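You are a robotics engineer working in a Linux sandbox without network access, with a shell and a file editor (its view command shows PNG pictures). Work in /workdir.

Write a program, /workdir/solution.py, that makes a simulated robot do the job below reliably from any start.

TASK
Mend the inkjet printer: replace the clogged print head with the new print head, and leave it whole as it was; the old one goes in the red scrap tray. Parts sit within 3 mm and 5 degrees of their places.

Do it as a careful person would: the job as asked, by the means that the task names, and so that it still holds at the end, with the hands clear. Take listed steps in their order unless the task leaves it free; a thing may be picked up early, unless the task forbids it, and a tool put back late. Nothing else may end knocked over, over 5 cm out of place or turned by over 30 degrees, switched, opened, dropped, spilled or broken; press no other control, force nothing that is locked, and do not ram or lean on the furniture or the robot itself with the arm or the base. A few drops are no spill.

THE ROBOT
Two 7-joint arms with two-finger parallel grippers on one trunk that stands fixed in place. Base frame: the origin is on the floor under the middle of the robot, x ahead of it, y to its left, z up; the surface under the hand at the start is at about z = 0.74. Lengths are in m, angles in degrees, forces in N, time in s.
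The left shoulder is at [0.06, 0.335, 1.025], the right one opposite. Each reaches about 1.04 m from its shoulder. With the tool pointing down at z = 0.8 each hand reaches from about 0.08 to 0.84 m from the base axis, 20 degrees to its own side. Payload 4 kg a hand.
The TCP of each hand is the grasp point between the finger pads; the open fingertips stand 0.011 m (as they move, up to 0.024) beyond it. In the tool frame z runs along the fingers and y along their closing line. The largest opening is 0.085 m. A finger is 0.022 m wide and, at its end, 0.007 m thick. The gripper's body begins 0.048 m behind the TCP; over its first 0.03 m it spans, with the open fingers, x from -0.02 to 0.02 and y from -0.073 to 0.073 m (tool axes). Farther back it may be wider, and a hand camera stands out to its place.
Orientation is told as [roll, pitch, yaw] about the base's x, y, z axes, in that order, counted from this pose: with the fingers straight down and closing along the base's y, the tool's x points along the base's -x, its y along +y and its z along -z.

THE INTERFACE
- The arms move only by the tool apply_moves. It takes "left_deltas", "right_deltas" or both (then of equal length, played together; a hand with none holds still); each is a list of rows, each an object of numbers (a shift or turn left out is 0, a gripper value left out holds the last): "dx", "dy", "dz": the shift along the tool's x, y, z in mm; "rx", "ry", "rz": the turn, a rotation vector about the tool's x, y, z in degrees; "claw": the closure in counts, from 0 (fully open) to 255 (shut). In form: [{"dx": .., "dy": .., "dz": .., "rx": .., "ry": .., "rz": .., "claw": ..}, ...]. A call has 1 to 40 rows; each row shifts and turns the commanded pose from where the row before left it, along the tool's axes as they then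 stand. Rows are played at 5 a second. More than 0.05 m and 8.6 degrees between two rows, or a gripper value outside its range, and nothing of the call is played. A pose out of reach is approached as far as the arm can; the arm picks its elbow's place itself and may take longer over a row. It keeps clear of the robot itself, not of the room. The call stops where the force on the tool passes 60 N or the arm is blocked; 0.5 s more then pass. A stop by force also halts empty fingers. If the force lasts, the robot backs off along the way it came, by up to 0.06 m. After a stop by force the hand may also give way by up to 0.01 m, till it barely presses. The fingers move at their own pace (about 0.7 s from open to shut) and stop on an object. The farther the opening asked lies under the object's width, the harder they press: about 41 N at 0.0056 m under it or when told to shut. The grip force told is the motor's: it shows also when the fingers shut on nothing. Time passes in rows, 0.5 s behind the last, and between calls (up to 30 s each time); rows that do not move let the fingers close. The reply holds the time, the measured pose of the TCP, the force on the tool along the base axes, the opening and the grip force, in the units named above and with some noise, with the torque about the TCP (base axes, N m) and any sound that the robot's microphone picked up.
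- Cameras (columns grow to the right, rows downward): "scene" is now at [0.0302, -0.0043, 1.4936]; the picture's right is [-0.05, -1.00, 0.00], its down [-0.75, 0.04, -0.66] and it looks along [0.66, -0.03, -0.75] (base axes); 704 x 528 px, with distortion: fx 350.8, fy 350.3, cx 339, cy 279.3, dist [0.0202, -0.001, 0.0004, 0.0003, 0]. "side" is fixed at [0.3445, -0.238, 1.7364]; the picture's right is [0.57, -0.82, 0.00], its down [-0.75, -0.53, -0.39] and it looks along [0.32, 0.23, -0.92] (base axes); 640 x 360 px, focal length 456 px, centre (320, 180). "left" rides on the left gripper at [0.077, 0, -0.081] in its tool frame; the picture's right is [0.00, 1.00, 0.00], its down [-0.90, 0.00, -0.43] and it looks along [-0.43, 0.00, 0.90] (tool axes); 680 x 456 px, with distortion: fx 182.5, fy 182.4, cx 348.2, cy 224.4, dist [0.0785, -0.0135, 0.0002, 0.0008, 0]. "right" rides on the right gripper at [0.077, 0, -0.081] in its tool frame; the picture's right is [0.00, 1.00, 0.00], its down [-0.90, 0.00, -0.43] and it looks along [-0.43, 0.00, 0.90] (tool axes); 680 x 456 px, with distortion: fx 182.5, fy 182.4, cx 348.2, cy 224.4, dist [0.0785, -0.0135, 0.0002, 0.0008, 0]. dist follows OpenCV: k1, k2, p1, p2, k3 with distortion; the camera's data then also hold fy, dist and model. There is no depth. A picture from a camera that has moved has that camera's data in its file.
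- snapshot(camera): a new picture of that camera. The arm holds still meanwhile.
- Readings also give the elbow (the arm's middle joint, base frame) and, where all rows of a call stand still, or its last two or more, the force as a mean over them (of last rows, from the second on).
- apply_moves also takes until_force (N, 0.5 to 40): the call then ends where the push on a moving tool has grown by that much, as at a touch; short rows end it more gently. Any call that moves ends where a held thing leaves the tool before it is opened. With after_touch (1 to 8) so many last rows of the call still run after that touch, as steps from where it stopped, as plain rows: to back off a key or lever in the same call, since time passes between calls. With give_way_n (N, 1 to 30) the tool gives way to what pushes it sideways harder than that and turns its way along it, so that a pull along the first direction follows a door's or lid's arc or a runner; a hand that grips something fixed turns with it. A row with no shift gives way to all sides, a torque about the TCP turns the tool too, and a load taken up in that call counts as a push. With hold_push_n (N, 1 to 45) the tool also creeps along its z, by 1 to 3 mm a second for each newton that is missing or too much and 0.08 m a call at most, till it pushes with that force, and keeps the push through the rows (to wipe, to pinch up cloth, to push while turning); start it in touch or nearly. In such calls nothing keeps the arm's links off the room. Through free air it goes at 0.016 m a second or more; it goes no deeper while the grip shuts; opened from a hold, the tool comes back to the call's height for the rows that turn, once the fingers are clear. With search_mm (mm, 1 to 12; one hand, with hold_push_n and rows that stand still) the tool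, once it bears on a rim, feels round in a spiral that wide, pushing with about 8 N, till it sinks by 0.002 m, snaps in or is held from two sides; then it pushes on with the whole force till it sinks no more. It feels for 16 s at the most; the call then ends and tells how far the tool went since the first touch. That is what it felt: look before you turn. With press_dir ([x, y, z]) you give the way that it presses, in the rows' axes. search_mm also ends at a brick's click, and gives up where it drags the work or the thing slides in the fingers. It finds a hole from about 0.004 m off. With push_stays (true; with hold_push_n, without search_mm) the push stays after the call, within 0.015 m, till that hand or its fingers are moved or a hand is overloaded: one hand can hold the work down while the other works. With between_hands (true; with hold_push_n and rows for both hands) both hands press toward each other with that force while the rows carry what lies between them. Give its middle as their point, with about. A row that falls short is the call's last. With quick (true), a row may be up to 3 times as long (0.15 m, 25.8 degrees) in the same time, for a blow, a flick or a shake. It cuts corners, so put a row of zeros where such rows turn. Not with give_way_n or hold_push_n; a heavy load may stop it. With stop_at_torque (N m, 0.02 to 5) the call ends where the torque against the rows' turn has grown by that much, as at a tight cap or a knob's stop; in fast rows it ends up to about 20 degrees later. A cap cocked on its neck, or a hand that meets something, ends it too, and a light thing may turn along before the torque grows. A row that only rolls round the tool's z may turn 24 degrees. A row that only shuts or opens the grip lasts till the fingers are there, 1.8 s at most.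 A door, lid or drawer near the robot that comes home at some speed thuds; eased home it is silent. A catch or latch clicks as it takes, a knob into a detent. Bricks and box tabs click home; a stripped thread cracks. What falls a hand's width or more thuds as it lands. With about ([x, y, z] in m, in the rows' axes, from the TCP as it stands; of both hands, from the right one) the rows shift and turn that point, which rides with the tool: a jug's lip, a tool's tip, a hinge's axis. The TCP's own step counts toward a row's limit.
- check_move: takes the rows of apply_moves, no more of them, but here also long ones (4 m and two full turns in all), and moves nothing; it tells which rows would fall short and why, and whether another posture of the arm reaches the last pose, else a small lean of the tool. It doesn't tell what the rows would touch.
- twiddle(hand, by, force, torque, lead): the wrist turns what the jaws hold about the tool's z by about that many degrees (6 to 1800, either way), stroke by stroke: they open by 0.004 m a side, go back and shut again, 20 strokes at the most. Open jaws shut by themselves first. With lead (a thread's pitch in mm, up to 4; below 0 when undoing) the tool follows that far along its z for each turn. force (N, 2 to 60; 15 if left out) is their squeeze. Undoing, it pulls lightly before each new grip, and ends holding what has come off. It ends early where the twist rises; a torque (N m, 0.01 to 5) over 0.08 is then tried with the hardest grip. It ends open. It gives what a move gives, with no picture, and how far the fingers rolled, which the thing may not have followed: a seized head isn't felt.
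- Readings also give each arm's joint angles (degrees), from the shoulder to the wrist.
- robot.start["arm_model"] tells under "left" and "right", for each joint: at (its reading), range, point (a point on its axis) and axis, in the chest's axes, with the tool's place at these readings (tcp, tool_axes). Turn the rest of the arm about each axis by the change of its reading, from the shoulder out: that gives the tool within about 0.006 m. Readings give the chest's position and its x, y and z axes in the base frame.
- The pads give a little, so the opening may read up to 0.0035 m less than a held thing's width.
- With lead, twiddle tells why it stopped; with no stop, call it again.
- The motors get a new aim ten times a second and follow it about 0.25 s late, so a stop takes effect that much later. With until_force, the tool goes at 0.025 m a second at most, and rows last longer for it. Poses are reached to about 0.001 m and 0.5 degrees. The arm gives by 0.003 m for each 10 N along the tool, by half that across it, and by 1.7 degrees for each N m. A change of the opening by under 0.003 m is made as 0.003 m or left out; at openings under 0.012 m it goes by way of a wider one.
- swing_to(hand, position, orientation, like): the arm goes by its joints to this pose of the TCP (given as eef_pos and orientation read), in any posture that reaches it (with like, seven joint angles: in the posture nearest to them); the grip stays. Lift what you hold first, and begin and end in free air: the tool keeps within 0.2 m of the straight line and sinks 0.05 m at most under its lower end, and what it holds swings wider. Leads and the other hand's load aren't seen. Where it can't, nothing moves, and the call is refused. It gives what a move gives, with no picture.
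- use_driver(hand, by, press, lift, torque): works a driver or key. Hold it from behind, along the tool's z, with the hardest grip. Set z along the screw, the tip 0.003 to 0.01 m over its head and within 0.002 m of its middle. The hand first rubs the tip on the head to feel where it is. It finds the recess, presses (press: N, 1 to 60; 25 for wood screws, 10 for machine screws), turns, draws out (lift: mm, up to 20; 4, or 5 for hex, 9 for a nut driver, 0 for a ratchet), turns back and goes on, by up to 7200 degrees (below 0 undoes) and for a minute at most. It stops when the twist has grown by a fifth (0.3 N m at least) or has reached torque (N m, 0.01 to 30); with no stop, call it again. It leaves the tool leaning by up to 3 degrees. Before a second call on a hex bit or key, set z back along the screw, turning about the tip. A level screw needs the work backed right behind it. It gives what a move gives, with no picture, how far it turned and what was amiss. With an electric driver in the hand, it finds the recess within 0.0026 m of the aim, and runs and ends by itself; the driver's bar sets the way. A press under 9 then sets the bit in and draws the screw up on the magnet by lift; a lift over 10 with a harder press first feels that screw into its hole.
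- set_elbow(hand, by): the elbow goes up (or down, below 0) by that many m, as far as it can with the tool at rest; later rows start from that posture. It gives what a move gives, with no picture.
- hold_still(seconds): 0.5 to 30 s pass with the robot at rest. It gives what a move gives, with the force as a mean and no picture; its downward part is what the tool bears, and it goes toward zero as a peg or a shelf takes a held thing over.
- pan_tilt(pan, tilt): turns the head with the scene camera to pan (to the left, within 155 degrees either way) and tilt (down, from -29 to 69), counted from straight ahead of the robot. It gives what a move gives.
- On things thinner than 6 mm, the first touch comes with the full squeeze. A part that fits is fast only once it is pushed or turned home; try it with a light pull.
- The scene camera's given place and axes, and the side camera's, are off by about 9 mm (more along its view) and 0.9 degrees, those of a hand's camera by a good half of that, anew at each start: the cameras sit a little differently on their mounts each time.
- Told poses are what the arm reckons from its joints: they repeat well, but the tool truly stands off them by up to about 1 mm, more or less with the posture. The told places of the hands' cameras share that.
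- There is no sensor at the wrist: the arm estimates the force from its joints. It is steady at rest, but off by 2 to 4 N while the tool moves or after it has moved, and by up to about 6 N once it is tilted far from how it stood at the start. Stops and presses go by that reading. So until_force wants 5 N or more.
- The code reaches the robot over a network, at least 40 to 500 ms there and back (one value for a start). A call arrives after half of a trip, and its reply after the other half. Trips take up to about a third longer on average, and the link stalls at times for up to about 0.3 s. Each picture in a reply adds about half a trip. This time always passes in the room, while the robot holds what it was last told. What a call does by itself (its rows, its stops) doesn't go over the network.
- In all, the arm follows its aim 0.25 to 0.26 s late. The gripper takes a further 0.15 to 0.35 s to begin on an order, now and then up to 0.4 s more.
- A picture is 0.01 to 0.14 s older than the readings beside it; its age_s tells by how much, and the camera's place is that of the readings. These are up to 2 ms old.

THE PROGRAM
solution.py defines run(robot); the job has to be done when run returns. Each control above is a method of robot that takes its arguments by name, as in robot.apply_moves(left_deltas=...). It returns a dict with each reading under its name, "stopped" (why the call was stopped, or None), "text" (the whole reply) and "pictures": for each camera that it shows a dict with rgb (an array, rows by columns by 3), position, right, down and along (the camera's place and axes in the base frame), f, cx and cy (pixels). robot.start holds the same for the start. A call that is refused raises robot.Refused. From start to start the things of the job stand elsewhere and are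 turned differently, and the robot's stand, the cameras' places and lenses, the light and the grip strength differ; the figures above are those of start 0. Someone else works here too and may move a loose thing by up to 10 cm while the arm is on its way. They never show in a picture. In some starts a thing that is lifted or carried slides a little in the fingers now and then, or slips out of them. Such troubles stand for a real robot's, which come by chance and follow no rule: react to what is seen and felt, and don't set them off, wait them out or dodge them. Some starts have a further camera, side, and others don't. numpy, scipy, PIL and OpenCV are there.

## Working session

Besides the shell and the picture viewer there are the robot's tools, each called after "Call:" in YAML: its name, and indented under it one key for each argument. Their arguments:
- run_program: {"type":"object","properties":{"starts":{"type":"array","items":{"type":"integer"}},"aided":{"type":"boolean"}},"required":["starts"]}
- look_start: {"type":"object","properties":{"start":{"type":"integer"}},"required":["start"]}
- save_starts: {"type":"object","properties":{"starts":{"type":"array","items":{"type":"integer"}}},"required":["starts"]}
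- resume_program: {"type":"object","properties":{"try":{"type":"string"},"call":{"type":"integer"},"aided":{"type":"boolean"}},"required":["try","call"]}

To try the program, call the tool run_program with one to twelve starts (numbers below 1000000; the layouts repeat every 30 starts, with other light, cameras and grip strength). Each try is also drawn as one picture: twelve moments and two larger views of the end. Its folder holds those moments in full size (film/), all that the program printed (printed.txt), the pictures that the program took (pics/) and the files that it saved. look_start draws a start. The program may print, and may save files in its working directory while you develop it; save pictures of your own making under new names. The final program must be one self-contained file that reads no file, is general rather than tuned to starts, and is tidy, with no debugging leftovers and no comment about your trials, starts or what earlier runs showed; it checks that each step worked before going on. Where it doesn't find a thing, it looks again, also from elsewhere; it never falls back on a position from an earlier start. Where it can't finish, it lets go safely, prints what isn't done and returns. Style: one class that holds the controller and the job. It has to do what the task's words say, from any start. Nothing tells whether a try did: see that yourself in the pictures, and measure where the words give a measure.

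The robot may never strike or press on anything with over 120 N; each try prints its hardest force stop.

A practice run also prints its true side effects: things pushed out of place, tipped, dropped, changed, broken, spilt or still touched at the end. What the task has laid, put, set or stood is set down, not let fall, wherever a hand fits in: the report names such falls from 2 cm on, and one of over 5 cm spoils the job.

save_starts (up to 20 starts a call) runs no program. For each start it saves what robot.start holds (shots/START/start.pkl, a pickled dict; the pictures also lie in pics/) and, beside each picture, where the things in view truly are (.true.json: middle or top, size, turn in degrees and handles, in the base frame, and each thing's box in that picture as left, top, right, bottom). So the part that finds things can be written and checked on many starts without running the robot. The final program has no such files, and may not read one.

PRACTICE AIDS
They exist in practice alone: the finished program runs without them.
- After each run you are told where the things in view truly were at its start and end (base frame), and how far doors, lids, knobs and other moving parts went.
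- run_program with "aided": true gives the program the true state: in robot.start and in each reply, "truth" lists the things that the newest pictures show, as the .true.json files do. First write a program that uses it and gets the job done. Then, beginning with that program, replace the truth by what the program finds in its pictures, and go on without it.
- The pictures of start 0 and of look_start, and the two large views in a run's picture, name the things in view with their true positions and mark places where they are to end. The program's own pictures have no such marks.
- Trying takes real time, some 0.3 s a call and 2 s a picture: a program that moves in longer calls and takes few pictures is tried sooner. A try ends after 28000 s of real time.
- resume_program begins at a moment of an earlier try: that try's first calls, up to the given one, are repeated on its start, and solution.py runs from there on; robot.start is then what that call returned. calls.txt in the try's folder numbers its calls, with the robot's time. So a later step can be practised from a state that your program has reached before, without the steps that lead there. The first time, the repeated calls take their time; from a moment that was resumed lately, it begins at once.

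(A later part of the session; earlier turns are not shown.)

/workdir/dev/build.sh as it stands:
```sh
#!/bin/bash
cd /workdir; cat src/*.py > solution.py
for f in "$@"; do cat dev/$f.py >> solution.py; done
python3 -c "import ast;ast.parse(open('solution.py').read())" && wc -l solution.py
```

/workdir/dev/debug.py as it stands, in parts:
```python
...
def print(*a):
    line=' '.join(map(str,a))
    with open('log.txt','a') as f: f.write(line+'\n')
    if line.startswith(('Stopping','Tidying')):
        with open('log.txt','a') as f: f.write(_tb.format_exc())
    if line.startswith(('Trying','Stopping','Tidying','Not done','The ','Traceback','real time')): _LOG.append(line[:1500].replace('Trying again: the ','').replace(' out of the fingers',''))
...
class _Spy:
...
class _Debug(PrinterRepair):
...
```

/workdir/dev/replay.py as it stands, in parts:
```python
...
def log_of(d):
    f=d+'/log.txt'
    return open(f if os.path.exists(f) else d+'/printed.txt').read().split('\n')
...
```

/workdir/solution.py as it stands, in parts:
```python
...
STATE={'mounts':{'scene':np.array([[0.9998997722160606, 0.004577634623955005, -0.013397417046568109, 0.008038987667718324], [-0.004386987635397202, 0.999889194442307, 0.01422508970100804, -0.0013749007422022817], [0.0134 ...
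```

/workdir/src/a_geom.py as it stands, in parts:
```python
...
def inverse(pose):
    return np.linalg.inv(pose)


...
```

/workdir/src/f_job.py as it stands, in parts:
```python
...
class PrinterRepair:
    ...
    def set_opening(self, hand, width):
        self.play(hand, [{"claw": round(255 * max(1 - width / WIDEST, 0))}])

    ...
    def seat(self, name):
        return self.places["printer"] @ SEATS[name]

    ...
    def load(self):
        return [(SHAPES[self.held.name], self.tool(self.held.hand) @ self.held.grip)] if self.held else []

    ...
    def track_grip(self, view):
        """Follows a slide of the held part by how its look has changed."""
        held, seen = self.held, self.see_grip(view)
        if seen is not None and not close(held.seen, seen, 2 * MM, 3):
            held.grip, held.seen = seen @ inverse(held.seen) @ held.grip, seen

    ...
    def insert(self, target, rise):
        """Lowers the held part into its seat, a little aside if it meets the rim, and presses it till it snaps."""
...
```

Call:
resume_program:
  try: "021_start41"
  call: 210

```text
start 41: the program ran to its end; ended at 502 s after 17 calls; force stops 0; side effects: inkjet was pushed out of place; picture: runs/022_start41/film.png
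truly, at the start (base frame, m): new print head middle [0.716, 0.195, 0.765], turned -43.0 degrees; black ink cartridge middle [0.621, -0.074, 0.85], turned -90.0 degrees; colour ink cartridge middle [0.621, -0.101, 0.85], turned -90.0 degrees; clogged print head middle [0.616, -0.09, 0.835], turned -90.0 degrees; scrap tray top [0.57, 0.205, 0.744], turned -90.0 degrees; inkjet printer middle [0.64, -0.09, 0.802], turned -90.0 degrees; red scrap tray middle [0.57, 0.205, 0.755], turned -90.0 degrees
truly, at the end (base frame, m): new print head middle [0.54, -0.143, 0.835], turned -89.0 degrees; black ink cartridge middle [0.332, -0.207, 0.766], turned 45.0 degrees; colour ink cartridge middle [0.366, -0.297, 0.766], turned 15.0 degrees; clogged print head middle [0.568, 0.207, 0.769], turned 150.0 degrees; scrap tray top [0.57, 0.205, 0.744], turned -90.0 degrees; inkjet printer middle [0.564, -0.142, 0.802], turned -89.0 degrees; red scrap tray middle [0.57, 0.205, 0.755], turned -90.0 degrees; key cap middle [0.523, -0.511, 0.746], turned -116.0 degrees; key cap middle [0.582, -0.512, 0.746], turned -125.0 degrees; key cap middle [0.633, -0.512, 0.746], turned -59.0 degrees
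] F [0.4, 1.1, -1.9] w 0.0084 j [1, 36, -35, 88, 22, 63, -129]   
PUT new head printer
      #3 apply r 5 t 481.9 [0.5121, -0.1431, 0.9185] [-0.1, 0.0, 91.6] F [0.1, 1.2, -1.8] w 0.0084 j [1, 36, -35, 88, 22, 63, -130]   
    look 001_right
  grip known new head: p[540.2, -141.8, 886.7] yaw 1.6 tilt 0.2
  grip seen  new head: p[540.3, -141.0, 883.7] yaw 1.7 tilt 1.2 | vs ref 2.1 mm 1.3 deg
  confirm printer
  confirmed printer: p[540.5, -141.6, 739.9] yaw 1.5 tilt 0.0
      #5 apply r 3 t 484.5 [0.5119, -0.1445, 0.9196] [-0.1, -1.8, 91.2] F [0.1, 0.4, -1.9] w 0.0084 j [-1, 36, -36, 89, 21, 62, -128]   
      #6 apply r 22 t 488.9 [0.5122, -0.145, 0.8703] [-0.1, -1.6, 91.5] F [1.1, 2.5, 1.3] w 0.0084 j [1, 39, -33, 93, 23, 55, -130] {'until_force': 7} stopped in row 19 (right hand): the force on the tool changed by as much as was asked; the 
      #7 apply r 6 t 490.1 [0.5122, -0.145, 0.8702] [-0.2, -1.6, 91.5] F [1.0, 2.6, 1.6] w 0.0084 j [1, 39, -33, 93, 23, 54, -130] {'until_force': 7} stopped in row 3 (right hand): the force on the tool changed by as much as was asked; the  
      #8 apply r 3 t 491.3 [0.5124, -0.1448, 0.8701] [0.1, -1.4, 91.6] F [-0.5, 2.6, 6.0] w 0.0084 j [1, 39, -33, 92, 23, 55, -129]   
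      #9 apply r 3 t 492.5 [0.5124, -0.1448, 0.8699] [0.0, -1.3, 91.7] F [-2.2, 1.5, 11.4] w 0.0084 j [1, 39, -33, 92, 23, 55, -129]   
      #10 apply r 3 t 493.7 [0.5123, -0.1441, 0.8698] [0.0, -1.1, 91.3] F [-3.5, 1.1, 16.8] w 0.0084 j [2, 39, -32, 92, 23, 55, -130]   
      #11 apply r 3 t 494.9 [0.5123, -0.1444, 0.8696] [0.3, -1.3, 91.4] F [-6.0, 1.3, 22.1] w 0.0084 j [1, 39, -32, 92, 23, 55, -129]   
      #12 apply r 3 t 496.1 [0.5122, -0.1443, 0.8693] [0.4, -1.3, 91.4] F [-6.8, 0.5, 26.4] w 0.0087 j [1, 39, -32, 92, 23, 55, -129]   
      #13 apply r 3 t 497.3 [0.5126, -0.1444, 0.8687] [0.6, -1.1, 91.5] F [-7.5, 0.0, 31.9] w 0.0084 j [2, 40, -32, 92, 23, 56, -129]   snap
      #14 apply r 4 t 498.7 [0.5126, -0.1444, 0.8688] [0.7, -1.1, 91.5] F [0.9, 3.6, 0.2] w 0.0084 j [2, 39, -32, 92, 22, 56, -129]   
      #15 apply r 1 t 499.7 [0.5125, -0.1439, 0.8679] [0.6, -1.1, 91.7] F [0.7, 3.5, 0.0] w 0.0232 j [2, 39, -32, 92, 22, 56, -129]   
      #16 apply r 7 t 501.7 [0.5132, -0.1452, 0.9283] [0.6, -1.1, 91.7] F [0.7, 1.3, -1.3] w 0.0232 j [0, 35, -34, 87, 20, 64, -127]   
    look 002_right
  confirm new head
    fit share 0.90 mount p[0.0, 0.0, 0.0] r[0.0, 0.0, 0.0]
  confirmed new head: p[540.6, -141.9, 834.9] yaw 1.6 tilt 0.1
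The head is in
```

```bash
cd /workdir/dev; cat > t36.py <<'EOF'
"""changes of the seen grip between pick and put"""
from replay import *
rows=[]
for d in sorted(glob.glob('/workdir/runs/01[6-9]_*')+glob.glob('/workdir/runs/021_*')):
    L=log_of(d); put=None
    for i,l in enumerate(L):
        if l.startswith('PUT'): put=l
        if l.startswith('PICK'): put=None
        m=re.match(r'  grip seen  (.*?):.*vs ref (\S+) mm (\S+) deg',l)
        if m and put: rows.append((m[1],float(m[2]),float(m[3]),d[-11:],put,L[i-2].strip(),L[i-1][12:],l[12:]))
for n in('old head','new head','black cartridge','colour cartridge'):
    a=np.array([r[1:3] for r in rows if r[0]==n]); print(n,len(a),np.percentile(a,[50,75,90],axis=0).T.round(1).tolist())
for r in rows:
    if r[1]>2 or r[2]>3: print(r[3],r[4],r[5],'|',r[1],r[2], re.findall('ERR.*?\)',r[6]),re.findall('ERR.*?\)',r[7]))
EOF
python3 t36.py 2>/dev/null
```

```text
old head 35 [[1.1, 2.0, 7.3], [0.4, 0.6, 1.4]]
new head 68 [[1.0, 1.4, 1.9], [0.6, 0.8, 1.5]]
black cartridge 70 [[1.4, 1.8, 3.2], [0.7, 1.1, 1.8]]
colour cartridge 59 [[1.5, 2.0, 2.5], [0.5, 0.8, 1.0]]
018_start11 PUT new head printer look 060_right | 2.1 0.8 ['ERR [-0.2, -1.2, -1.3] dyaw 0.1 (true tilt 0)'] ['ERR [0.4, 0.2, -0.4] dyaw 0.1 (true tilt 0)']
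018_start13 PUT black cartridge table look 043_left | 11.1 22.8 ['ERR [0.3, -0.9, 0.1] dyaw -0.2 (true tilt 0)'] ['ERR [6.4, -10.9, -1.4] dyaw -0.1 (true tilt 0)']
018_start13 PUT black cartridge printer look 098_left | 11.4 22.8 ['ERR [0.5, -1.4, 0.1] dyaw 0.7 (true tilt 0)'] ['ERR [6.4, -11.4, -1.2] dyaw 0.8 (true tilt 0)']
018_start13 PUT black cartridge printer look 109_left | 2.9 8.2 ['ERR [0.6, -0.9, -0.4] dyaw 0.4 (true tilt 0)'] ['ERR [0.4, -0.4, -0.6] dyaw 0.5 (true tilt 0)']
018_start17 PUT old head tray look 028_right | 2.5 1.6 ['ERR [-0.7, -0.0, -0.8] dyaw 0.2 (true tilt 1)'] ['ERR [0.6, 0.9, -0.1] dyaw 0.2 (true tilt 1)']
/018_start2 PUT black cartridge table look 029_left | 1.6 4.2 ['ERR [1.4, 0.2, 0.2] dyaw -0.0 (true tilt 3)'] ['ERR [-0.4, -1.0, -1.8] dyaw -0.0 (true tilt 3)']
/018_start2 PUT old head tray look 033_right | 6.6 2.2 ['ERR [-1.3, 0.4, 4.8] dyaw 0.3 (true tilt 1)'] ['ERR [-0.8, -0.5, -3.2] dyaw 0.2 (true tilt 1)']
/018_start2 PUT new head printer look 037_left | 8.8 0.3 ['ERR [1.0, -0.5, 8.0] dyaw -0.0 (true tilt 0)'] ['ERR [0.5, 0.3, -1.8] dyaw 0.2 (true tilt 0)']
/018_start2 PUT black cartridge printer look 079_left | 3.2 0.4 ['ERR [0.7, 0.6, -0.8] dyaw 1.7 (true tilt 2)'] ['ERR [-0.6, -2.3, -1.1] dyaw 1.8 (true tilt 2)']
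/018_start2 PUT colour cartridge printer look 087_right | 5.0 0.3 ['ERR [-0.2, -0.2, 4.9] dyaw -0.1 (true tilt 0)'] ['ERR [0.3, 0.2, -0.9] dyaw 0.1 (true tilt 0)']
018_start20 PUT black cartridge table look 035_right | 3.3 5.5 ['ERR [-1.4, -0.8, -1.4] dyaw -22.0 (true tilt 90)'] ['ERR [0.1, -0.8, -0.1] dyaw -27.1 (true tilt 90)']
018_start20 PUT black cartridge table look 051_left | 2.5 1.8 ['ERR [1.2, 1.3, -0.1] dyaw -0.2 (true tilt 8)'] ['ERR [-0.4, -0.6, -0.1] dyaw -0.2 (true tilt 8)']
018_start24 PUT colour cartridge table look 078_left | 2.3 4.1 ['ERR [-0.0, -0.8, -1.3] dyaw -0.1 (true tilt 0)'] ['ERR [-0.2, -1.6, -0.3] dyaw -0.1 (true tilt 0)']
018_start24 PUT old head tray look 094_left | 10.1 14.4 ['ERR [-3.8, -0.6, -3.7] dyaw 1.7 (true tilt 148)'] ['ERR [-1.0, -1.4, -13.4] dyaw 1.6 (true tilt 148)']
/018_start3 PUT colour cartridge table look 015_right | 7.8 0.9 ['ERR [0.1, 0.2, 7.0] dyaw -0.4 (true tilt 0)'] ['ERR [-0.1, -1.0, -1.0] dyaw -0.3 (true tilt 0)']
/018_start3 PUT old head tray look 037_right | 2.7 0.6 ['ERR [-1.3, 1.3, 0.6] dyaw 0.6 (true tilt 1)'] ['ERR [-0.3, -0.2, -2.5] dyaw 0.6 (true tilt 1)']
/018_start3 PUT black cartridge printer look 062_right | 2.1 1.2 ['ERR [0.3, -1.1, -0.2] dyaw -0.3 (true tilt 6)'] ['ERR [0.3, -0.9, -1.0] dyaw -0.2 (true tilt 6)']
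/018_start3 PUT black cartridge printer look 064_right | 3.4 1.0 ['ERR [-3.9, -2.0, 2.0] dyaw 0.1 (true tilt 5)'] ['ERR [-0.6, -1.0, -1.7] dyaw 0.1 (true tilt 5)']
/018_start3 PUT black cartridge printer look 073_right | 3.8 0.5 ['ERR [0.3, 0.5, 2.3] dyaw 0.1 (true tilt 0)'] ['ERR [0.5, -1.3, -1.7] dyaw 0.2 (true tilt 0)']
019_start31 PUT colour cartridge table look 015_right | 5.3 0.7 [] []
019_start31 PUT old head tray look 028_right | 14.3 0.7 [] []
019_start31 PUT new head printer look 032_left | 2.7 0.8 [] []
019_start31 PUT new head printer look 036_right | 7.6 1.6 [] []
019_start32 PUT old head tray look 023_right | 2.2 0.6 [] []
019_start33 PUT colour cartridge table look 015_right | 2.1 0.7 [] []
019_start33 PUT colour cartridge printer look 045_right | 2.1 0.2 [] []
019_start35 PUT black cartridge table look 019_right | 2.2 0.9 [] []
019_start36 PUT colour cartridge table look 015_right | 3.5 0.2 [] []
019_start36 PUT black cartridge table look 019_right | 3.4 0.5 [] []
019_start36 PUT new head printer look 031_right | 2.7 1.2 [] []
019_start37 PUT colour cartridge printer look 043_right | 2.2 0.7 [] []
019_start38 PUT old head tray look 023_right | 3.2 0.6 [] []
019_start39 PUT colour cartridge table look 015_right | 2.2 0.2 [] []
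019_start58 PUT colour cartridge table look 015_right | 2.9 0.4 [] []
019_start58 PUT new head printer look 043_right | 2.1 0.7 [] []
021_start39 PUT colour cartridge table look 015_right | 2.4 0.4 [] []
021_start39 PUT colour cartridge printer look 046_right | 2.1 0.3 [] []
021_start41 PUT colour cartridge table look 015_right | 3.7 0.9 [] []
021_start41 PUT black cartridge table look 019_right | 2.1 1.3 [] []
021_start41 PUT old head tray look 023_right | 7.8 0.4 [] []
021_start41 PUT new head printer look 036_right | 0.7 3.4 [] []
021_start41 PUT new head printer look 037_right | 2.5 1.7 [] []
021_start41 PUT black cartridge printer look 049_right | 5.3 0.6 [] []
021_start42 PUT old head tray look 023_right | 10.1 1.5 [] []
```

```bash
cd /workdir/dev; sed -i 's/not close(held.seen, seen, 2 \* MM, 3)/not close(held.seen, seen, 2 * MM, 5)/' ../src/f_job.py
cat > jam.py <<'EOF'


def run(robot):
    job=_Debug(_Spy(robot)); job.robot._r=robot
    for k,v in STATE.items(): setattr(job,k,v)
    job.set_opening("right",0)
    try: job.insert(job.seat("new head")@inverse(job.held.grip),0.052); print("The head is in")
    except Setback as s: print("Trying again:",s)
    import re
    _bi.print(re.sub(r" j \[.*?\]|\(right hand.*","",open('log.txt').read())[-3000:])
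EOF
python3 - <<'EOF'
from replay import *
p=load('/workdir/runs/021_start41/037_right.pkl'); s=p['state']
def R(x):
    if isinstance(x,np.ndarray): return 'np.array(%r)'%x.tolist()
    if isinstance(x,dict): return '{'+','.join('%r:%s'%(k,R(v)) for k,v in x.items())+'}'
    if isinstance(x,types.SimpleNamespace): return 'SimpleNamespace(**%s)'%R(vars(x))
    return repr(float(x)) if isinstance(x,np.floating) else repr(x)
open('jam.py','a').write('STATE='+R({k:s[k] for k in('mounts','places','held','home')})+'\n')
EOF
cd ..; dev/build.sh debug jam
```

```text
1624 solution.py
```

Call:
resume_program:
  try: "021_start41"
  call: 212

```text
start 41: the program ran to its end; ended at 500 s after 15 calls; force stops 0; side effects: inkjet was pushed out of place; head new is still touched; picture: runs/023_start41/film.png
truly, at the start (base frame, m): new print head middle [0.716, 0.195, 0.765], turned -43.0 degrees; black ink cartridge middle [0.621, -0.074, 0.85], turned -90.0 degrees; colour ink cartridge middle [0.621, -0.101, 0.85], turned -90.0 degrees; clogged print head middle [0.616, -0.09, 0.835], turned -90.0 degrees; scrap tray top [0.57, 0.205, 0.744], turned -90.0 degrees; inkjet printer middle [0.64, -0.09, 0.802], turned -90.0 degrees; red scrap tray middle [0.57, 0.205, 0.755], turned -90.0 degrees
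truly, at the end (base frame, m): new print head middle [0.541, -0.143, 0.835], turned -89.0 degrees; black ink cartridge middle [0.332, -0.207, 0.766], turned 45.0 degrees; colour ink cartridge middle [0.366, -0.297, 0.766], turned 15.0 degrees; clogged print head middle [0.568, 0.207, 0.769], turned 150.0 degrees; scrap tray top [0.57, 0.205, 0.744], turned -90.0 degrees; inkjet printer middle [0.564, -0.142, 0.802], turned -89.0 degrees; red scrap tray middle [0.57, 0.205, 0.755], turned -90.0 degrees; key cap middle [0.523, -0.511, 0.746], turned -116.0 degrees; key cap middle [0.582, -0.512, 0.746], turned -125.0 degrees; key cap middle [0.633, -0.512, 0.746], turned -59.0 degrees; key cap middle [0.527, -0.563, 0.746], turned -79.0 degrees; key cap middle [0.578, -0.565, 0.746], turned -107.0 degrees
      #1 apply r 1 t 480.5 [0.5119, -0.1402, 0.9187] [0.1, 3.3, 91.2] F [1.3, 1.3, -1.7] w 0.0084   
      #2 apply r 23 t 484.3 [0.5121, -0.141, 0.8797] [-0.4, 3.1, 91.3] F [0.3, 3.1, -0.3] w 0.0084 {'until_force': 7} stopped in row 16 
      #3 apply r 10 t 485.5 [0.5121, -0.1411, 0.8789] [-0.4, 2.9, 91.4] F [0.3, 3.1, -1.2] w 0.0084 {'until_force': 7} stopped in row 3 
      #4 apply r 3 t 486.7 [0.5125, -0.1411, 0.8789] [-0.1, 3.0, 91.4] F [-0.3, 2.3, 2.4] w 0.0084   
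      #5 apply r 3 t 487.9 [0.5124, -0.1411, 0.8789] [-0.1, 3.0, 91.4] F [-0.5, 1.4, 7.6] w 0.0084   
      #6 apply r 3 t 489.1 [0.5125, -0.1411, 0.8789] [0.0, 3.0, 91.4] F [-1.3, 0.9, 13.0] w 0.0084   
      #7 apply r 3 t 490.3 [0.5131, -0.1413, 0.8786] [0.6, 2.9, 91.4] F [-2.6, -0.2, 18.5] w 0.0084   
      #8 apply r 3 t 491.5 [0.5133, -0.1421, 0.8695] [0.8, 2.9, 91.5] F [-0.1, -0.3, 8.2] w 0.0084   
      #9 apply r 3 t 492.7 [0.5134, -0.1421, 0.8694] [0.9, 2.9, 91.5] F [-1.8, -1.3, 13.2] w 0.0084   
      #10 apply r 3 t 493.9 [0.5131, -0.1422, 0.8678] [1.0, 2.9, 91.5] F [-3.1, -1.3, 15.4] w 0.0084   
      #11 apply r 3 t 495.1 [0.513, -0.1421, 0.8674] [1.0, 3.0, 91.5] F [-4.7, -2.1, 20.4] w 0.0084   
      #12 apply r 3 t 496.3 [0.5129, -0.1421, 0.8673] [0.9, 3.0, 91.5] F [-6.3, -3.3, 26.8] w 0.0084   
      #13 apply r 3 t 497.5 [0.5128, -0.1421, 0.867] [1.1, 3.0, 91.5] F [-7.4, -3.3, 30.1] w 0.0087   
      #14 apply r 3 t 498.7 [0.5129, -0.1426, 0.866] [1.4, 2.9, 91.6] F [-9.1, -4.5, 35.4] w 0.0087   snap
      #15 apply r 5 t 500.2 [0.5129, -0.1426, 0.866] [1.3, 3.0, 91.6] F [-0.8, 2.1, -2.4] w 0.0087   
The head is in
```

```bash
cd /workdir; rm -rf src_023; cp -r src src_023; dev/build.sh debug drops
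```

```text
1631 solution.py
```

Call:
run_program:
  starts: [3,22,23,28,29,9,14,6]

```text
start 3: the program ran to its end; ended at 1313 s after 563 calls; force stops 0; side effects: none; picture: runs/024_start3/film.png
truly, at the start (base frame, m): new print head middle [0.756, 0.075, 0.765], turned -109.0 degrees; black ink cartridge middle [0.621, -0.174, 0.85], turned -90.0 degrees; colour ink cartridge middle [0.621, -0.201, 0.85], turned -90.0 degrees; clogged print head middle [0.616, -0.19, 0.835], turned -90.0 degrees; scrap tray top [0.57, 0.105, 0.744], turned -90.0 degrees; red scrap tray middle [0.57, 0.105, 0.755], turned -90.0 degrees; inkjet printer middle [0.64, -0.19, 0.802], turned -90.0 degrees; key cap middle [0.523, -0.611, 0.746], turned -116.0 degrees; key cap middle [0.582, -0.612, 0.746], turned -125.0 degrees; key cap middle [0.633, -0.612, 0.746], turned -59.0 degrees; key cap middle [0.527, -0.663, 0.746], turned -79.0 degrees; key cap middle [0.578, -0.665, 0.746], turned -107.0 degrees; key cap middle [0.632, -0.666, 0.746], turned -59.0 degrees
truly, at the end (base frame, m): new print head middle [0.616, -0.19, 0.835], turned -90.0 degrees; black ink cartridge middle [0.621, -0.174, 0.85], turned -90.0 degrees; colour ink cartridge middle [0.621, -0.201, 0.85], turned -91.0 degrees; clogged print head middle [0.569, 0.105, 0.769], turned 1.0 degrees; scrap tray top [0.57, 0.105, 0.744], turned -90.0 degrees; key cap middle [0.523, -0.611, 0.746], turned -116.0 degrees; key cap middle [0.527, -0.663, 0.746], turned -79.0 degrees; key cap middle [0.582, -0.612, 0.746], turned -125.0 degrees; key cap middle [0.578, -0.665, 0.746], turned -107.0 degrees; key cap middle [0.633, -0.612, 0.746], turned -59.0 degrees; key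 cap middle [0.632, -0.666, 0.746], turned -59.0 degrees
colour cartridge TESTDROP. | black cartridge TESTDROP. | black cartridge is not where it was. | fingers missed the black cartridge. | black cartridge is not where it was. | old head TESTDROP. | colour cartridge TESTDROP. | colour cartridge is not where it was. | colour cartridge slipped. | The new head and both cartridges are seated, and the old head lies in the tray. | real time 1568 s, cpu 352 s

start 22: the program ran to its end; ended at 843 s after 379 calls; force stops 0; side effects: none; picture: runs/024_start22/film.png
truly, at the start (base frame, m): new print head middle [0.76, 0.155, 0.765], turned 84.0 degrees; black ink cartridge middle [0.671, -0.124, 0.85], turned -90.0 degrees; colour ink cartridge middle [0.671, -0.151, 0.85], turned -90.0 degrees; clogged print head middle [0.666, -0.14, 0.835], turned -90.0 degrees; scrap tray top [0.62, 0.155, 0.744], turned -90.0 degrees; red scrap tray middle [0.62, 0.155, 0.755], turned -90.0 degrees; inkjet printer middle [0.69, -0.14, 0.802], turned -90.0 degrees
truly, at the end (base frame, m): new print head middle [0.665, -0.144, 0.835], turned -92.0 degrees; black ink cartridge middle [0.671, -0.128, 0.85], turned -92.0 degrees; colour ink cartridge middle [0.67, -0.155, 0.85], turned -92.0 degrees; clogged print head middle [0.619, 0.184, 0.769], turned 0.0 degrees; scrap tray top [0.62, 0.155, 0.744], turned -90.0 degrees; key cap middle [0.573, -0.561, 0.746], turned -116.0 degrees; key cap middle [0.577, -0.613, 0.746], turned -79.0 degrees; key cap middle [0.632, -0.562, 0.746], turned -125.0 degrees; key cap middle [0.628, -0.615, 0.746], turned -107.0 degrees
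colour cartridge TESTDROP. | right arm cannot reach there. | old head TESTDROP. | The new head and both cartridges are seated, and the old head lies in the tray. | real time 1030 s, cpu 170 s

start 23: the program ran to its end; ended at 931 s after 430 calls; force stops 0; side effects: none; picture: runs/024_start23/film.png
truly, at the start (base frame, m): new print head middle [0.766, 0.137, 0.765], turned -53.0 degrees; black ink cartridge middle [0.671, -0.124, 0.85], turned -90.0 degrees; colour ink cartridge middle [0.671, -0.151, 0.85], turned -90.0 degrees; clogged print head middle [0.666, -0.14, 0.835], turned -90.0 degrees; scrap tray top [0.62, 0.155, 0.744], turned -90.0 degrees; red scrap tray middle [0.62, 0.155, 0.755], turned -90.0 degrees; inkjet printer middle [0.69, -0.14, 0.802], turned -90.0 degrees; key cap middle [0.573, -0.561, 0.746], turned -116.0 degrees
truly, at the end (base frame, m): new print head middle [0.667, -0.145, 0.835], turned -92.0 degrees; black ink cartridge middle [0.672, -0.129, 0.85], turned -92.0 degrees; colour ink cartridge middle [0.671, -0.156, 0.85], turned -92.0 degrees; clogged print head middle [0.621, 0.158, 0.769], turned -45.0 degrees; scrap tray top [0.62, 0.155, 0.744], turned -90.0 degrees; key cap middle [0.573, -0.561, 0.746], turned -116.0 degrees; key cap middle [0.577, -0.613, 0.746], turned -79.0 degrees; key cap middle [0.632, -0.562, 0.746], turned -125.0 degrees; key cap middle [0.628, -0.615, 0.746], turned -107.0 degrees
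colour cartridge TESTDROP. | black cartridge TESTDROP. | black cartridge lay too tight for the fingers. | The new head and both cartridges are seated, and the old head lies in the tray. | real time 1156 s, cpu 181 s

start 28: the program ran to its end; ended at 761 s after 362 calls; force stops 0; side effects: none; picture: runs/024_start28/film.png
truly, at the start (base frame, m): new print head middle [0.778, 0.112, 0.765], turned 39.0 degrees; black ink cartridge middle [0.671, -0.124, 0.85], turned -90.0 degrees; colour ink cartridge middle [0.671, -0.151, 0.85], turned -90.0 degrees; clogged print head middle [0.666, -0.14, 0.835], turned -90.0 degrees; scrap tray top [0.62, 0.155, 0.744], turned -90.0 degrees; red scrap tray middle [0.62, 0.155, 0.755], turned -90.0 degrees
truly, at the end (base frame, m): new print head middle [0.664, -0.142, 0.835], turned -91.0 degrees; black ink cartridge middle [0.669, -0.126, 0.85], turned -91.0 degrees; colour ink cartridge middle [0.669, -0.153, 0.85], turned -91.0 degrees; clogged print head middle [0.615, 0.154, 0.769], turned 15.0 degrees; scrap tray top [0.62, 0.155, 0.744], turned -90.0 degrees; key cap middle [0.573, -0.561, 0.746], turned -116.0 degrees; key cap middle [0.577, -0.613, 0.746], turned -79.0 degrees; key cap middle [0.632, -0.562, 0.746], turned -125.0 degrees; key cap middle [0.628, -0.615, 0.746], turned -107.0 degrees
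black cartridge TESTDROP. | black cartridge TESTDROP. | The new head and both cartridges are seated, and the old head lies in the tray. | real time 927 s, cpu 141 s

start 29: the program ran to its end; ended at 1126 s after 493 calls; force stops 0; side effects: none; picture: runs/024_start29/film.png
truly, at the start (base frame, m): new print head middle [0.799, 0.167, 0.765], turned -175.0 degrees; black ink cartridge middle [0.671, -0.124, 0.85], turned -90.0 degrees; colour ink cartridge middle [0.671, -0.151, 0.85], turned -90.0 degrees; clogged print head middle [0.666, -0.14, 0.835], turned -90.0 degrees; scrap tray top [0.674, 0.153, 0.744], turned 177.0 degrees; inkjet printer middle [0.69, -0.14, 0.802], turned -90.0 degrees; key cap middle [0.573, -0.561, 0.746], turned -116.0 degrees
truly, at the end (base frame, m): new print head middle [0.666, -0.142, 0.835], turned -91.0 degrees; black ink cartridge middle [0.671, -0.126, 0.85], turned -90.0 degrees; colour ink cartridge middle [0.671, -0.154, 0.85], turned -90.0 degrees; clogged print head middle [0.674, 0.153, 0.769], turned -2.0 degrees; scrap tray top [0.674, 0.153, 0.744], turned 177.0 degrees; key cap middle [0.573, -0.561, 0.746], turned -116.0 degrees; key cap middle [0.577, -0.613, 0.746], turned -79.0 degrees; key cap middle [0.632, -0.562, 0.746], turned -125.0 degrees; key cap middle [0.628, -0.615, 0.746], turned -107.0 degrees
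black cartridge TESTDROP. | black cartridge lies another way round. | new head TESTDROP. | fingers missed the colour cartridge. | colour cartridge TESTDROP. | colour cartridge slipped. | colour cartridge slipped. | The new head and both cartridges are seated, and the old head lies in the tray. | real time 1315 s, cpu 255 s

start 9: the program ran to its end; ended at 1386 s after 517 calls; force stops 0; side effects: none; picture: runs/024_start9/film.png
truly, at the start (base frame, m): new print head middle [0.727, 0.091, 0.765], turned 149.0 degrees; black ink cartridge middle [0.621, -0.174, 0.85], turned -90.0 degrees; colour ink cartridge middle [0.621, -0.201, 0.85], turned -90.0 degrees; clogged print head middle [0.616, -0.19, 0.835], turned -90.0 degrees; scrap tray top [0.57, 0.105, 0.744], turned -90.0 degrees; red scrap tray middle [0.57, 0.105, 0.755], turned -90.0 degrees; inkjet printer middle [0.64, -0.19, 0.802], turned -90.0 degrees
truly, at the end (base frame, m): new print head middle [0.617, -0.192, 0.835], turned -91.0 degrees; black ink cartridge middle [0.622, -0.176, 0.85], turned -92.0 degrees; colour ink cartridge middle [0.621, -0.204, 0.85], turned -91.0 degrees; clogged print head middle [0.569, 0.106, 0.769], turned 15.0 degrees; scrap tray top [0.57, 0.105, 0.744], turned -90.0 degrees; key cap middle [0.523, -0.611, 0.746], turned -116.0 degrees; key cap middle [0.527, -0.663, 0.746], turned -79.0 degrees; key cap middle [0.582, -0.612, 0.746], turned -125.0 degrees; key cap middle [0.578, -0.665, 0.746], turned -107.0 degrees; key cap middle [0.633, -0.612, 0.746], turned -59.0 degrees; key cap middle [0.632, -0.666, 0.746], turned -59.0 degrees
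colour cartridge TESTDROP. | new head TESTDROP. | black cartridge TESTDROP. | black cartridge is not where it was. | black cartridge lies another way round. | colour cartridge TESTDROP. | The new head and both cartridges are seated, and the old head lies in the tray. | real time 1560 s, cpu 286 s

start 14: the program ran to its end; ended at 1661 s after 683 calls; force stops 0; side effects: none; picture: runs/024_start14/film.png
truly, at the start (base frame, m): new print head middle [0.714, 0.136, 0.765], turned -43.0 degrees; black ink cartridge middle [0.621, -0.124, 0.85], turned -90.0 degrees; colour ink cartridge middle [0.621, -0.151, 0.85], turned -90.0 degrees; clogged print head middle [0.616, -0.14, 0.835], turned -90.0 degrees; scrap tray top [0.57, 0.155, 0.744], turned -90.0 degrees; red scrap tray middle [0.57, 0.155, 0.755], turned -90.0 degrees; inkjet printer middle [0.64, -0.14, 0.802], turned -90.0 degrees; key cap middle [0.523, -0.561, 0.746], turned -116.0 degrees; leaflet middle [0.9, 0.175, 0.873], turned -91.0 degrees; key cap middle [0.582, -0.562, 0.746], turned -125.0 degrees
truly, at the end (base frame, m): new print head middle [0.619, -0.141, 0.835], turned -91.0 degrees; black ink cartridge middle [0.624, -0.125, 0.85], turned -91.0 degrees; colour ink cartridge middle [0.623, -0.153, 0.85], turned -91.0 degrees; clogged print head middle [0.566, 0.147, 0.771], turned -138.0 degrees; scrap tray top [0.57, 0.155, 0.744], turned -90.0 degrees; key cap middle [0.523, -0.561, 0.746], turned -116.0 degrees; key cap middle [0.527, -0.613, 0.746], turned -79.0 degrees; key cap middle [0.582, -0.562, 0.746], turned -125.0 degrees; key cap middle [0.578, -0.615, 0.746], turned -107.0 degrees; key cap middle [0.633, -0.562, 0.746], turned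 -59.0 degrees; key cap middle [0.632, -0.616, 0.746], turned -59.0 degrees
colour cartridge TESTDROP. | old head TESTDROP. | new head is not where it was. | new head TESTDROP. | black cartridge TESTDROP. | black cartridge is not where it was. | fingers missed the black cartridge. | black cartridge is not where it was. | black cartridge is not where it was. | black cartridge slipped. | colour cartridge TESTDROP. | colour cartridge slipped. | The new head and both cartridges are seated, and the old head lies in the tray. | real time 1904 s, cpu 485 s

start 6: the program ran to its end; ended at 1399 s after 596 calls; force stops 0; side effects: none; picture: runs/024_start6/film.png
truly, at the start (base frame, m): new print head middle [0.797, 0.048, 0.765], turned 118.0 degrees; black ink cartridge middle [0.671, -0.224, 0.85], turned -90.0 degrees; colour ink cartridge middle [0.671, -0.251, 0.85], turned -90.0 degrees; clogged print head middle [0.666, -0.24, 0.835], turned -90.0 degrees; scrap tray top [0.62, 0.055, 0.744], turned -90.0 degrees; red scrap tray middle [0.62, 0.055, 0.755], turned -90.0 degrees
truly, at the end (base frame, m): new print head middle [0.662, -0.24, 0.835], turned -91.0 degrees; black ink cartridge middle [0.668, -0.224, 0.85], turned -91.0 degrees; colour ink cartridge middle [0.667, -0.251, 0.85], turned -91.0 degrees; clogged print head middle [0.621, 0.054, 0.769], turned -30.0 degrees; scrap tray top [0.62, 0.055, 0.744], turned -90.0 degrees; key cap middle [0.573, -0.662, 0.746], turned -116.0 degrees; key cap middle [0.577, -0.713, 0.746], turned -79.0 degrees; key cap middle [0.632, -0.662, 0.746], turned -125.0 degrees
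new head slipped. | black cartridge TESTDROP. | black cartridge is not where it was. | black cartridge lay too tight for the fingers. | fingers missed the black cartridge. | black cartridge is not where it was. | black cartridge is not where it was. | black cartridge is not where it was. | black cartridge is not where it was. | colour cartridge TESTDROP. | The new head and both cartridges are seated, and the old head lies in the tray. | real time 1638 s, cpu 389 s
```

```bash
cd /workdir; diff -r src src_023 && echo same; wc -l solution.py; for r in 024_start6 024_start14; do echo == $r; grep -n "Trying\|^PICK\|^RAKE\|HUNT\|found\|confirm black\|confirmed black" runs/$r/log.txt | grep -i "black" | cut -c1-150; done
```

```text
same
1631 solution.py
== 024_start6
98:PICK black cartridge table right seating True w 53 gape 0.018 p[578.6, -242.7, 883.7] yaw 90.4 tilt 0.1 0.0 s
102:  confirm black cartridge
104:  confirmed black cartridge: p[579.0, -242.4, 850.0] yaw 0.4 tilt 0.1
137:  confirm black cartridge
139:  confirmed black cartridge: p[393.5, -318.4, 765.9] yaw 75.7 tilt 0.1
276:PICK black cartridge printer right seating True w 53 gape 0.02 p[393.5, -318.5, 799.4] yaw 165.7 tilt 0.1 1.2 s
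280:  confirm black cartridge
282:  confirmed black cartridge: p[393.5, -318.7, 765.7] yaw 75.6 tilt 0.1
294:Trying again: the black cartridge TESTDROP.
295:HUNT ('black cartridge', array([ 0.50152981, -0.25011358,  0.9076052 ]))
315:  found black cartridge: p[530.9, -307.2, 814.5] yaw -179.6 tilt 89.6 89 s
316:PICK black cartridge printer left seating False w 20 gape 0.02 p[505.1, -307.5, 840.4] yaw 0.5 tilt 44.6 2.3 s
321:  confirm black cartridge
324:Trying again: the black cartridge is not where it was.
325:HUNT ('black cartridge', array([ 0.53086602, -0.30724915,  0.814518  ]))
347:  found black cartridge: p[525.4, -194.8, 798.4] yaw -0.4 tilt 89.8 91 s
348:RAKE black cartridge
354:Trying again: the black cartridge lay too tight for the fingers.
355:HUNT ('black cartridge', array([ 0.52535156, -0.19483167,  0.79839486]))
376:  found black cartridge: p[512.5, -244.9, 811.8] yaw -65.1 tilt 179.8 75 s
377:PICK black cartridge printer right seating False w 53 gape 0.02 p[512.4, -244.9, 844.8] yaw -179.7 tilt 0.2 0.8 s
381:  confirm black cartridge
383:  confirmed black cartridge: p[513.4, -234.9, 811.9] yaw -63.3 tilt 179.8
389:Trying again: the fingers missed the black cartridge.
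390:HUNT ('black cartridge', array([ 0.51338661, -0.23490219,  0.8119078 ]))
400:  found black cartridge: p[514.8, -290.2, 814.3] yaw 91.5 tilt 89.9 30 s
401:PICK black cartridge printer right seating False w 52 gape 0.02 p[506.3, -290.6, 846.1] yaw -178.5 tilt 15.0 2.1 s
405:  confirm black cartridge
407:Trying again: the black cartridge is not where it was.
408:HUNT ('black cartridge', array([ 0.51479131, -0.29022325,  0.8143244 ]))
420:  found black cartridge: p[514.1, -245.4, 813.0] yaw -90.3 tilt 89.5 39 s
421:PICK black cartridge printer right seating False w 52 gape 0.02 p[505.6, -245.4, 844.7] yaw 179.7 tilt 15.1 2.5 s
425:  confirm black cartridge
427:Trying again: the black cartridge is not where it was.
428:HUNT ('black cartridge', array([ 0.51413676, -0.24537521,  0.81295919]))
461:  found black cartridge: p[374.8, -302.1, 764.1] yaw -139.0 tilt 179.8 135 s
462:PICK black cartridge printer right seating False w 20 gape 0.02 p[374.9, -302.2, 799.9] yaw -137.9 tilt 0.2 1.5 s
466:  confirm black cartridge
468:  confirmed black cartridge: p[375.3, -301.9, 764.7] yaw -139.2 tilt 179.8
487:  confirm black cartridge
489:  confirmed black cartridge: p[394.7, -317.9, 765.7] yaw 107.1 tilt 180.0
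490:PICK black cartridge printer right seating False w 53 gape 0.02 p[385.6, -302.3, 783.4] yaw 120.3 tilt 45.0 1.4 s
494:  confirm black cartridge
496:Trying again: the black cartridge is not where it was.
497:HUNT ('black cartridge', array([ 0.39468361, -0.31785887,  0.76565475]))
509:  found black cartridge: p[393.9, -318.2, 764.1] yaw 157.8 tilt 179.9 32 s
510:PICK black cartridge printer right seating False w 53 gape 0.02 p[384.9, -302.7, 781.9] yaw 120.0 tilt 44.9 1.5 s
514:  confirm black cartridge
516:  confirmed black cartridge: p[393.9, -318.2, 764.1] yaw 157.8 tilt 179.9
534:  confirm black cartridge
537:Trying again: the black cartridge is not where it was.
538:HUNT ('black cartridge', array([ 0.36429523, -0.2879609 ,  0.75010003]))
548:  found black cartridge: p[364.2, -290.6, 749.3] yaw 165.5 tilt 90.1 27 s
549:PICK black cartridge printer left seating False w 53 gape 0.02 p[368.8, -272.9, 767.3] yaw -104.5 tilt 45.1 0.9 s
554:  confirm black cartridge
556:  confirmed black cartridge: p[363.2, -293.0, 750.0] yaw 165.4 tilt 89.9
576:  confirm black cartridge
578:  confirmed black cartridge: p[390.2, -313.7, 765.9] yaw 45.1 tilt 0.1
579:PICK black cartridge printer right seating True w 53 gape 0.02 p[390.1, -313.7, 799.4] yaw 135.1 tilt 0.1 1.0 s
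584:  confirm black cartridge
586:  confirmed black cartridge: p[390.8, -312.0, 766.0] yaw 45.3 tilt 0.1
616:  confirm black cartridge
618:  confirmed black cartridge: p[579.2, -242.4, 849.9] yaw 0.3 tilt 0.1
== 024_start14
122:PICK black cartridge table right seating True w 53 gape 0.018 p[553.2, -159.7, 883.3] yaw 90.7 tilt 0.1 0.0 s
127:  confirm black cartridge
129:  confirmed black cartridge: p[553.5, -159.6, 849.9] yaw 0.7 tilt 0.1
160:  confirm black cartridge
162:  confirmed black cartridge: p[368.0, -237.3, 766.0] yaw 105.0 tilt 0.1
358:PICK black cartridge printer right seating True w 53 gape 0.02 p[368.1, -237.3, 799.5] yaw -165.0 tilt 0.1 0.9 s
362:  confirm black cartridge
364:  confirmed black cartridge: p[368.1, -237.2, 766.0] yaw 105.1 tilt 0.1
374:Trying again: the black cartridge TESTDROP.
375:HUNT ('black cartridge', array([ 0.52754783, -0.16163055,  0.90626983]))
396:  found black cartridge: p[506.5, -92.8, 795.5] yaw -179.9 tilt 90.4 81 s
397:PICK black cartridge printer left seating False w 52 gape 0.014 p[493.3, -92.6, 817.7] yaw -179.1 tilt 30.7 1.0 s
402:  confirm black cartridge
405:Trying again: the black cartridge is not where it was.
406:HUNT ('black cartridge', array([ 0.50648761, -0.0927794 ,  0.79553295]))
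418:  found black cartridge: p[507.0, -91.2, 797.3] yaw 0.4 tilt 90.4 43 s
419:PICK black cartridge printer right seating False w 52 gape 0.02 p[507.0, -90.8, 819.1] yaw -179.6 tilt 0.4 2.5 s
423:  confirm black cartridge
425:  confirmed black cartridge: p[500.6, -82.5, 797.3] yaw 1.1 tilt 90.4
431:Trying again: the fingers missed the black cartridge.
432:HUNT ('black cartridge', array([ 0.50064039, -0.08253124,  0.79727235]))
496:  found black cartridge: p[388.5, -202.5, 763.6] yaw -165.1 tilt 89.9 259 s
497:PICK black cartridge printer left seating False w 20 gape 0.02 p[388.3, -202.6, 800.2] yaw -165.0 tilt 0.1 0.9 s
502:  confirm black cartridge
504:  confirmed black cartridge: p[389.0, -202.8, 764.2] yaw -165.1 tilt 89.9
523:  confirm black cartridge
525:  confirmed black cartridge: p[308.9, -238.7, 765.9] yaw 60.8 tilt 89.9
526:PICK black cartridge printer left seating False w 20 gape 0.02 p[321.4, -216.1, 791.7] yaw -119.1 tilt 44.9 1.0 s
530:  confirm black cartridge
533:Trying again: the black cartridge is not where it was.
534:HUNT ('black cartridge', array([ 0.30885654, -0.23873468,  0.76592537]))
546:  found black cartridge: p[309.7, -237.0, 764.0] yaw 60.7 tilt 89.7 35 s
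547:PICK black cartridge printer left seating False w 20 gape 0.02 p[322.5, -214.7, 789.8] yaw -119.5 tilt 44.7 0.9 s
552:  confirm black cartridge
554:  confirmed black cartridge: p[309.7, -237.0, 764.0] yaw 60.7 tilt 89.7
570:  confirm black cartridge
573:Trying again: the black cartridge is not where it was.
574:HUNT ('black cartridge', array([ 0.36954548, -0.23707792,  0.7655    ]))
585:  found black cartridge: p[368.7, -235.0, 765.8] yaw 120.5 tilt 90.1 34 s
586:PICK black cartridge printer right seating False w 20 gape 0.02 p[368.8, -235.3, 802.5] yaw 120.4 tilt 0.1 1.1 s
590:  confirm black cartridge
592:  confirmed black cartridge: p[368.6, -235.2, 765.8] yaw 120.7 tilt 90.1
611:  confirm black cartridge
613:  confirmed black cartridge: p[339.7, -236.7, 766.4] yaw -104.5 tilt 90.0
614:PICK black cartridge printer left seating False w 20 gape 0.02 p[346.2, -211.6, 792.1] yaw -104.5 tilt 45.0 0.9 s
619:  confirm black cartridge
621:  confirmed black cartridge: p[338.3, -238.9, 766.0] yaw -104.9 tilt 90.0
640:  confirm black cartridge
642:  confirmed black cartridge: p[369.0, -238.2, 765.8] yaw 120.2 tilt 0.1
643:PICK black cartridge printer right seating True w 53 gape 0.02 p[369.0, -238.2, 799.4] yaw -149.8 tilt 0.1 1.0 s
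648:  confirm black cartridge
650:  confirmed black cartridge: p[368.7, -236.1, 766.0] yaw 120.3 tilt 0.0
662:Trying again: the black cartridge slipped out of the fingers.
663:HUNT ('black cartridge', array([ 0.38616563, -0.19539196,  0.84868004]))
674:  found black cartridge: p[380.2, -204.0, 765.5] yaw 71.4 tilt 0.2 23 s
675:PICK black cartridge printer right seating True w 53 gape 0.02 p[380.1, -204.1, 799.0] yaw 161.4 tilt 0.2 0.9 s
679:  confirm black cartridge
681:  confirmed black cartridge: p[380.5, -203.9, 765.8] yaw 71.6 tilt 0.2
707:  confirm black cartridge
709:  confirmed black cartridge: p[553.4, -159.5, 849.8] yaw 0.7 tilt 0.1
```

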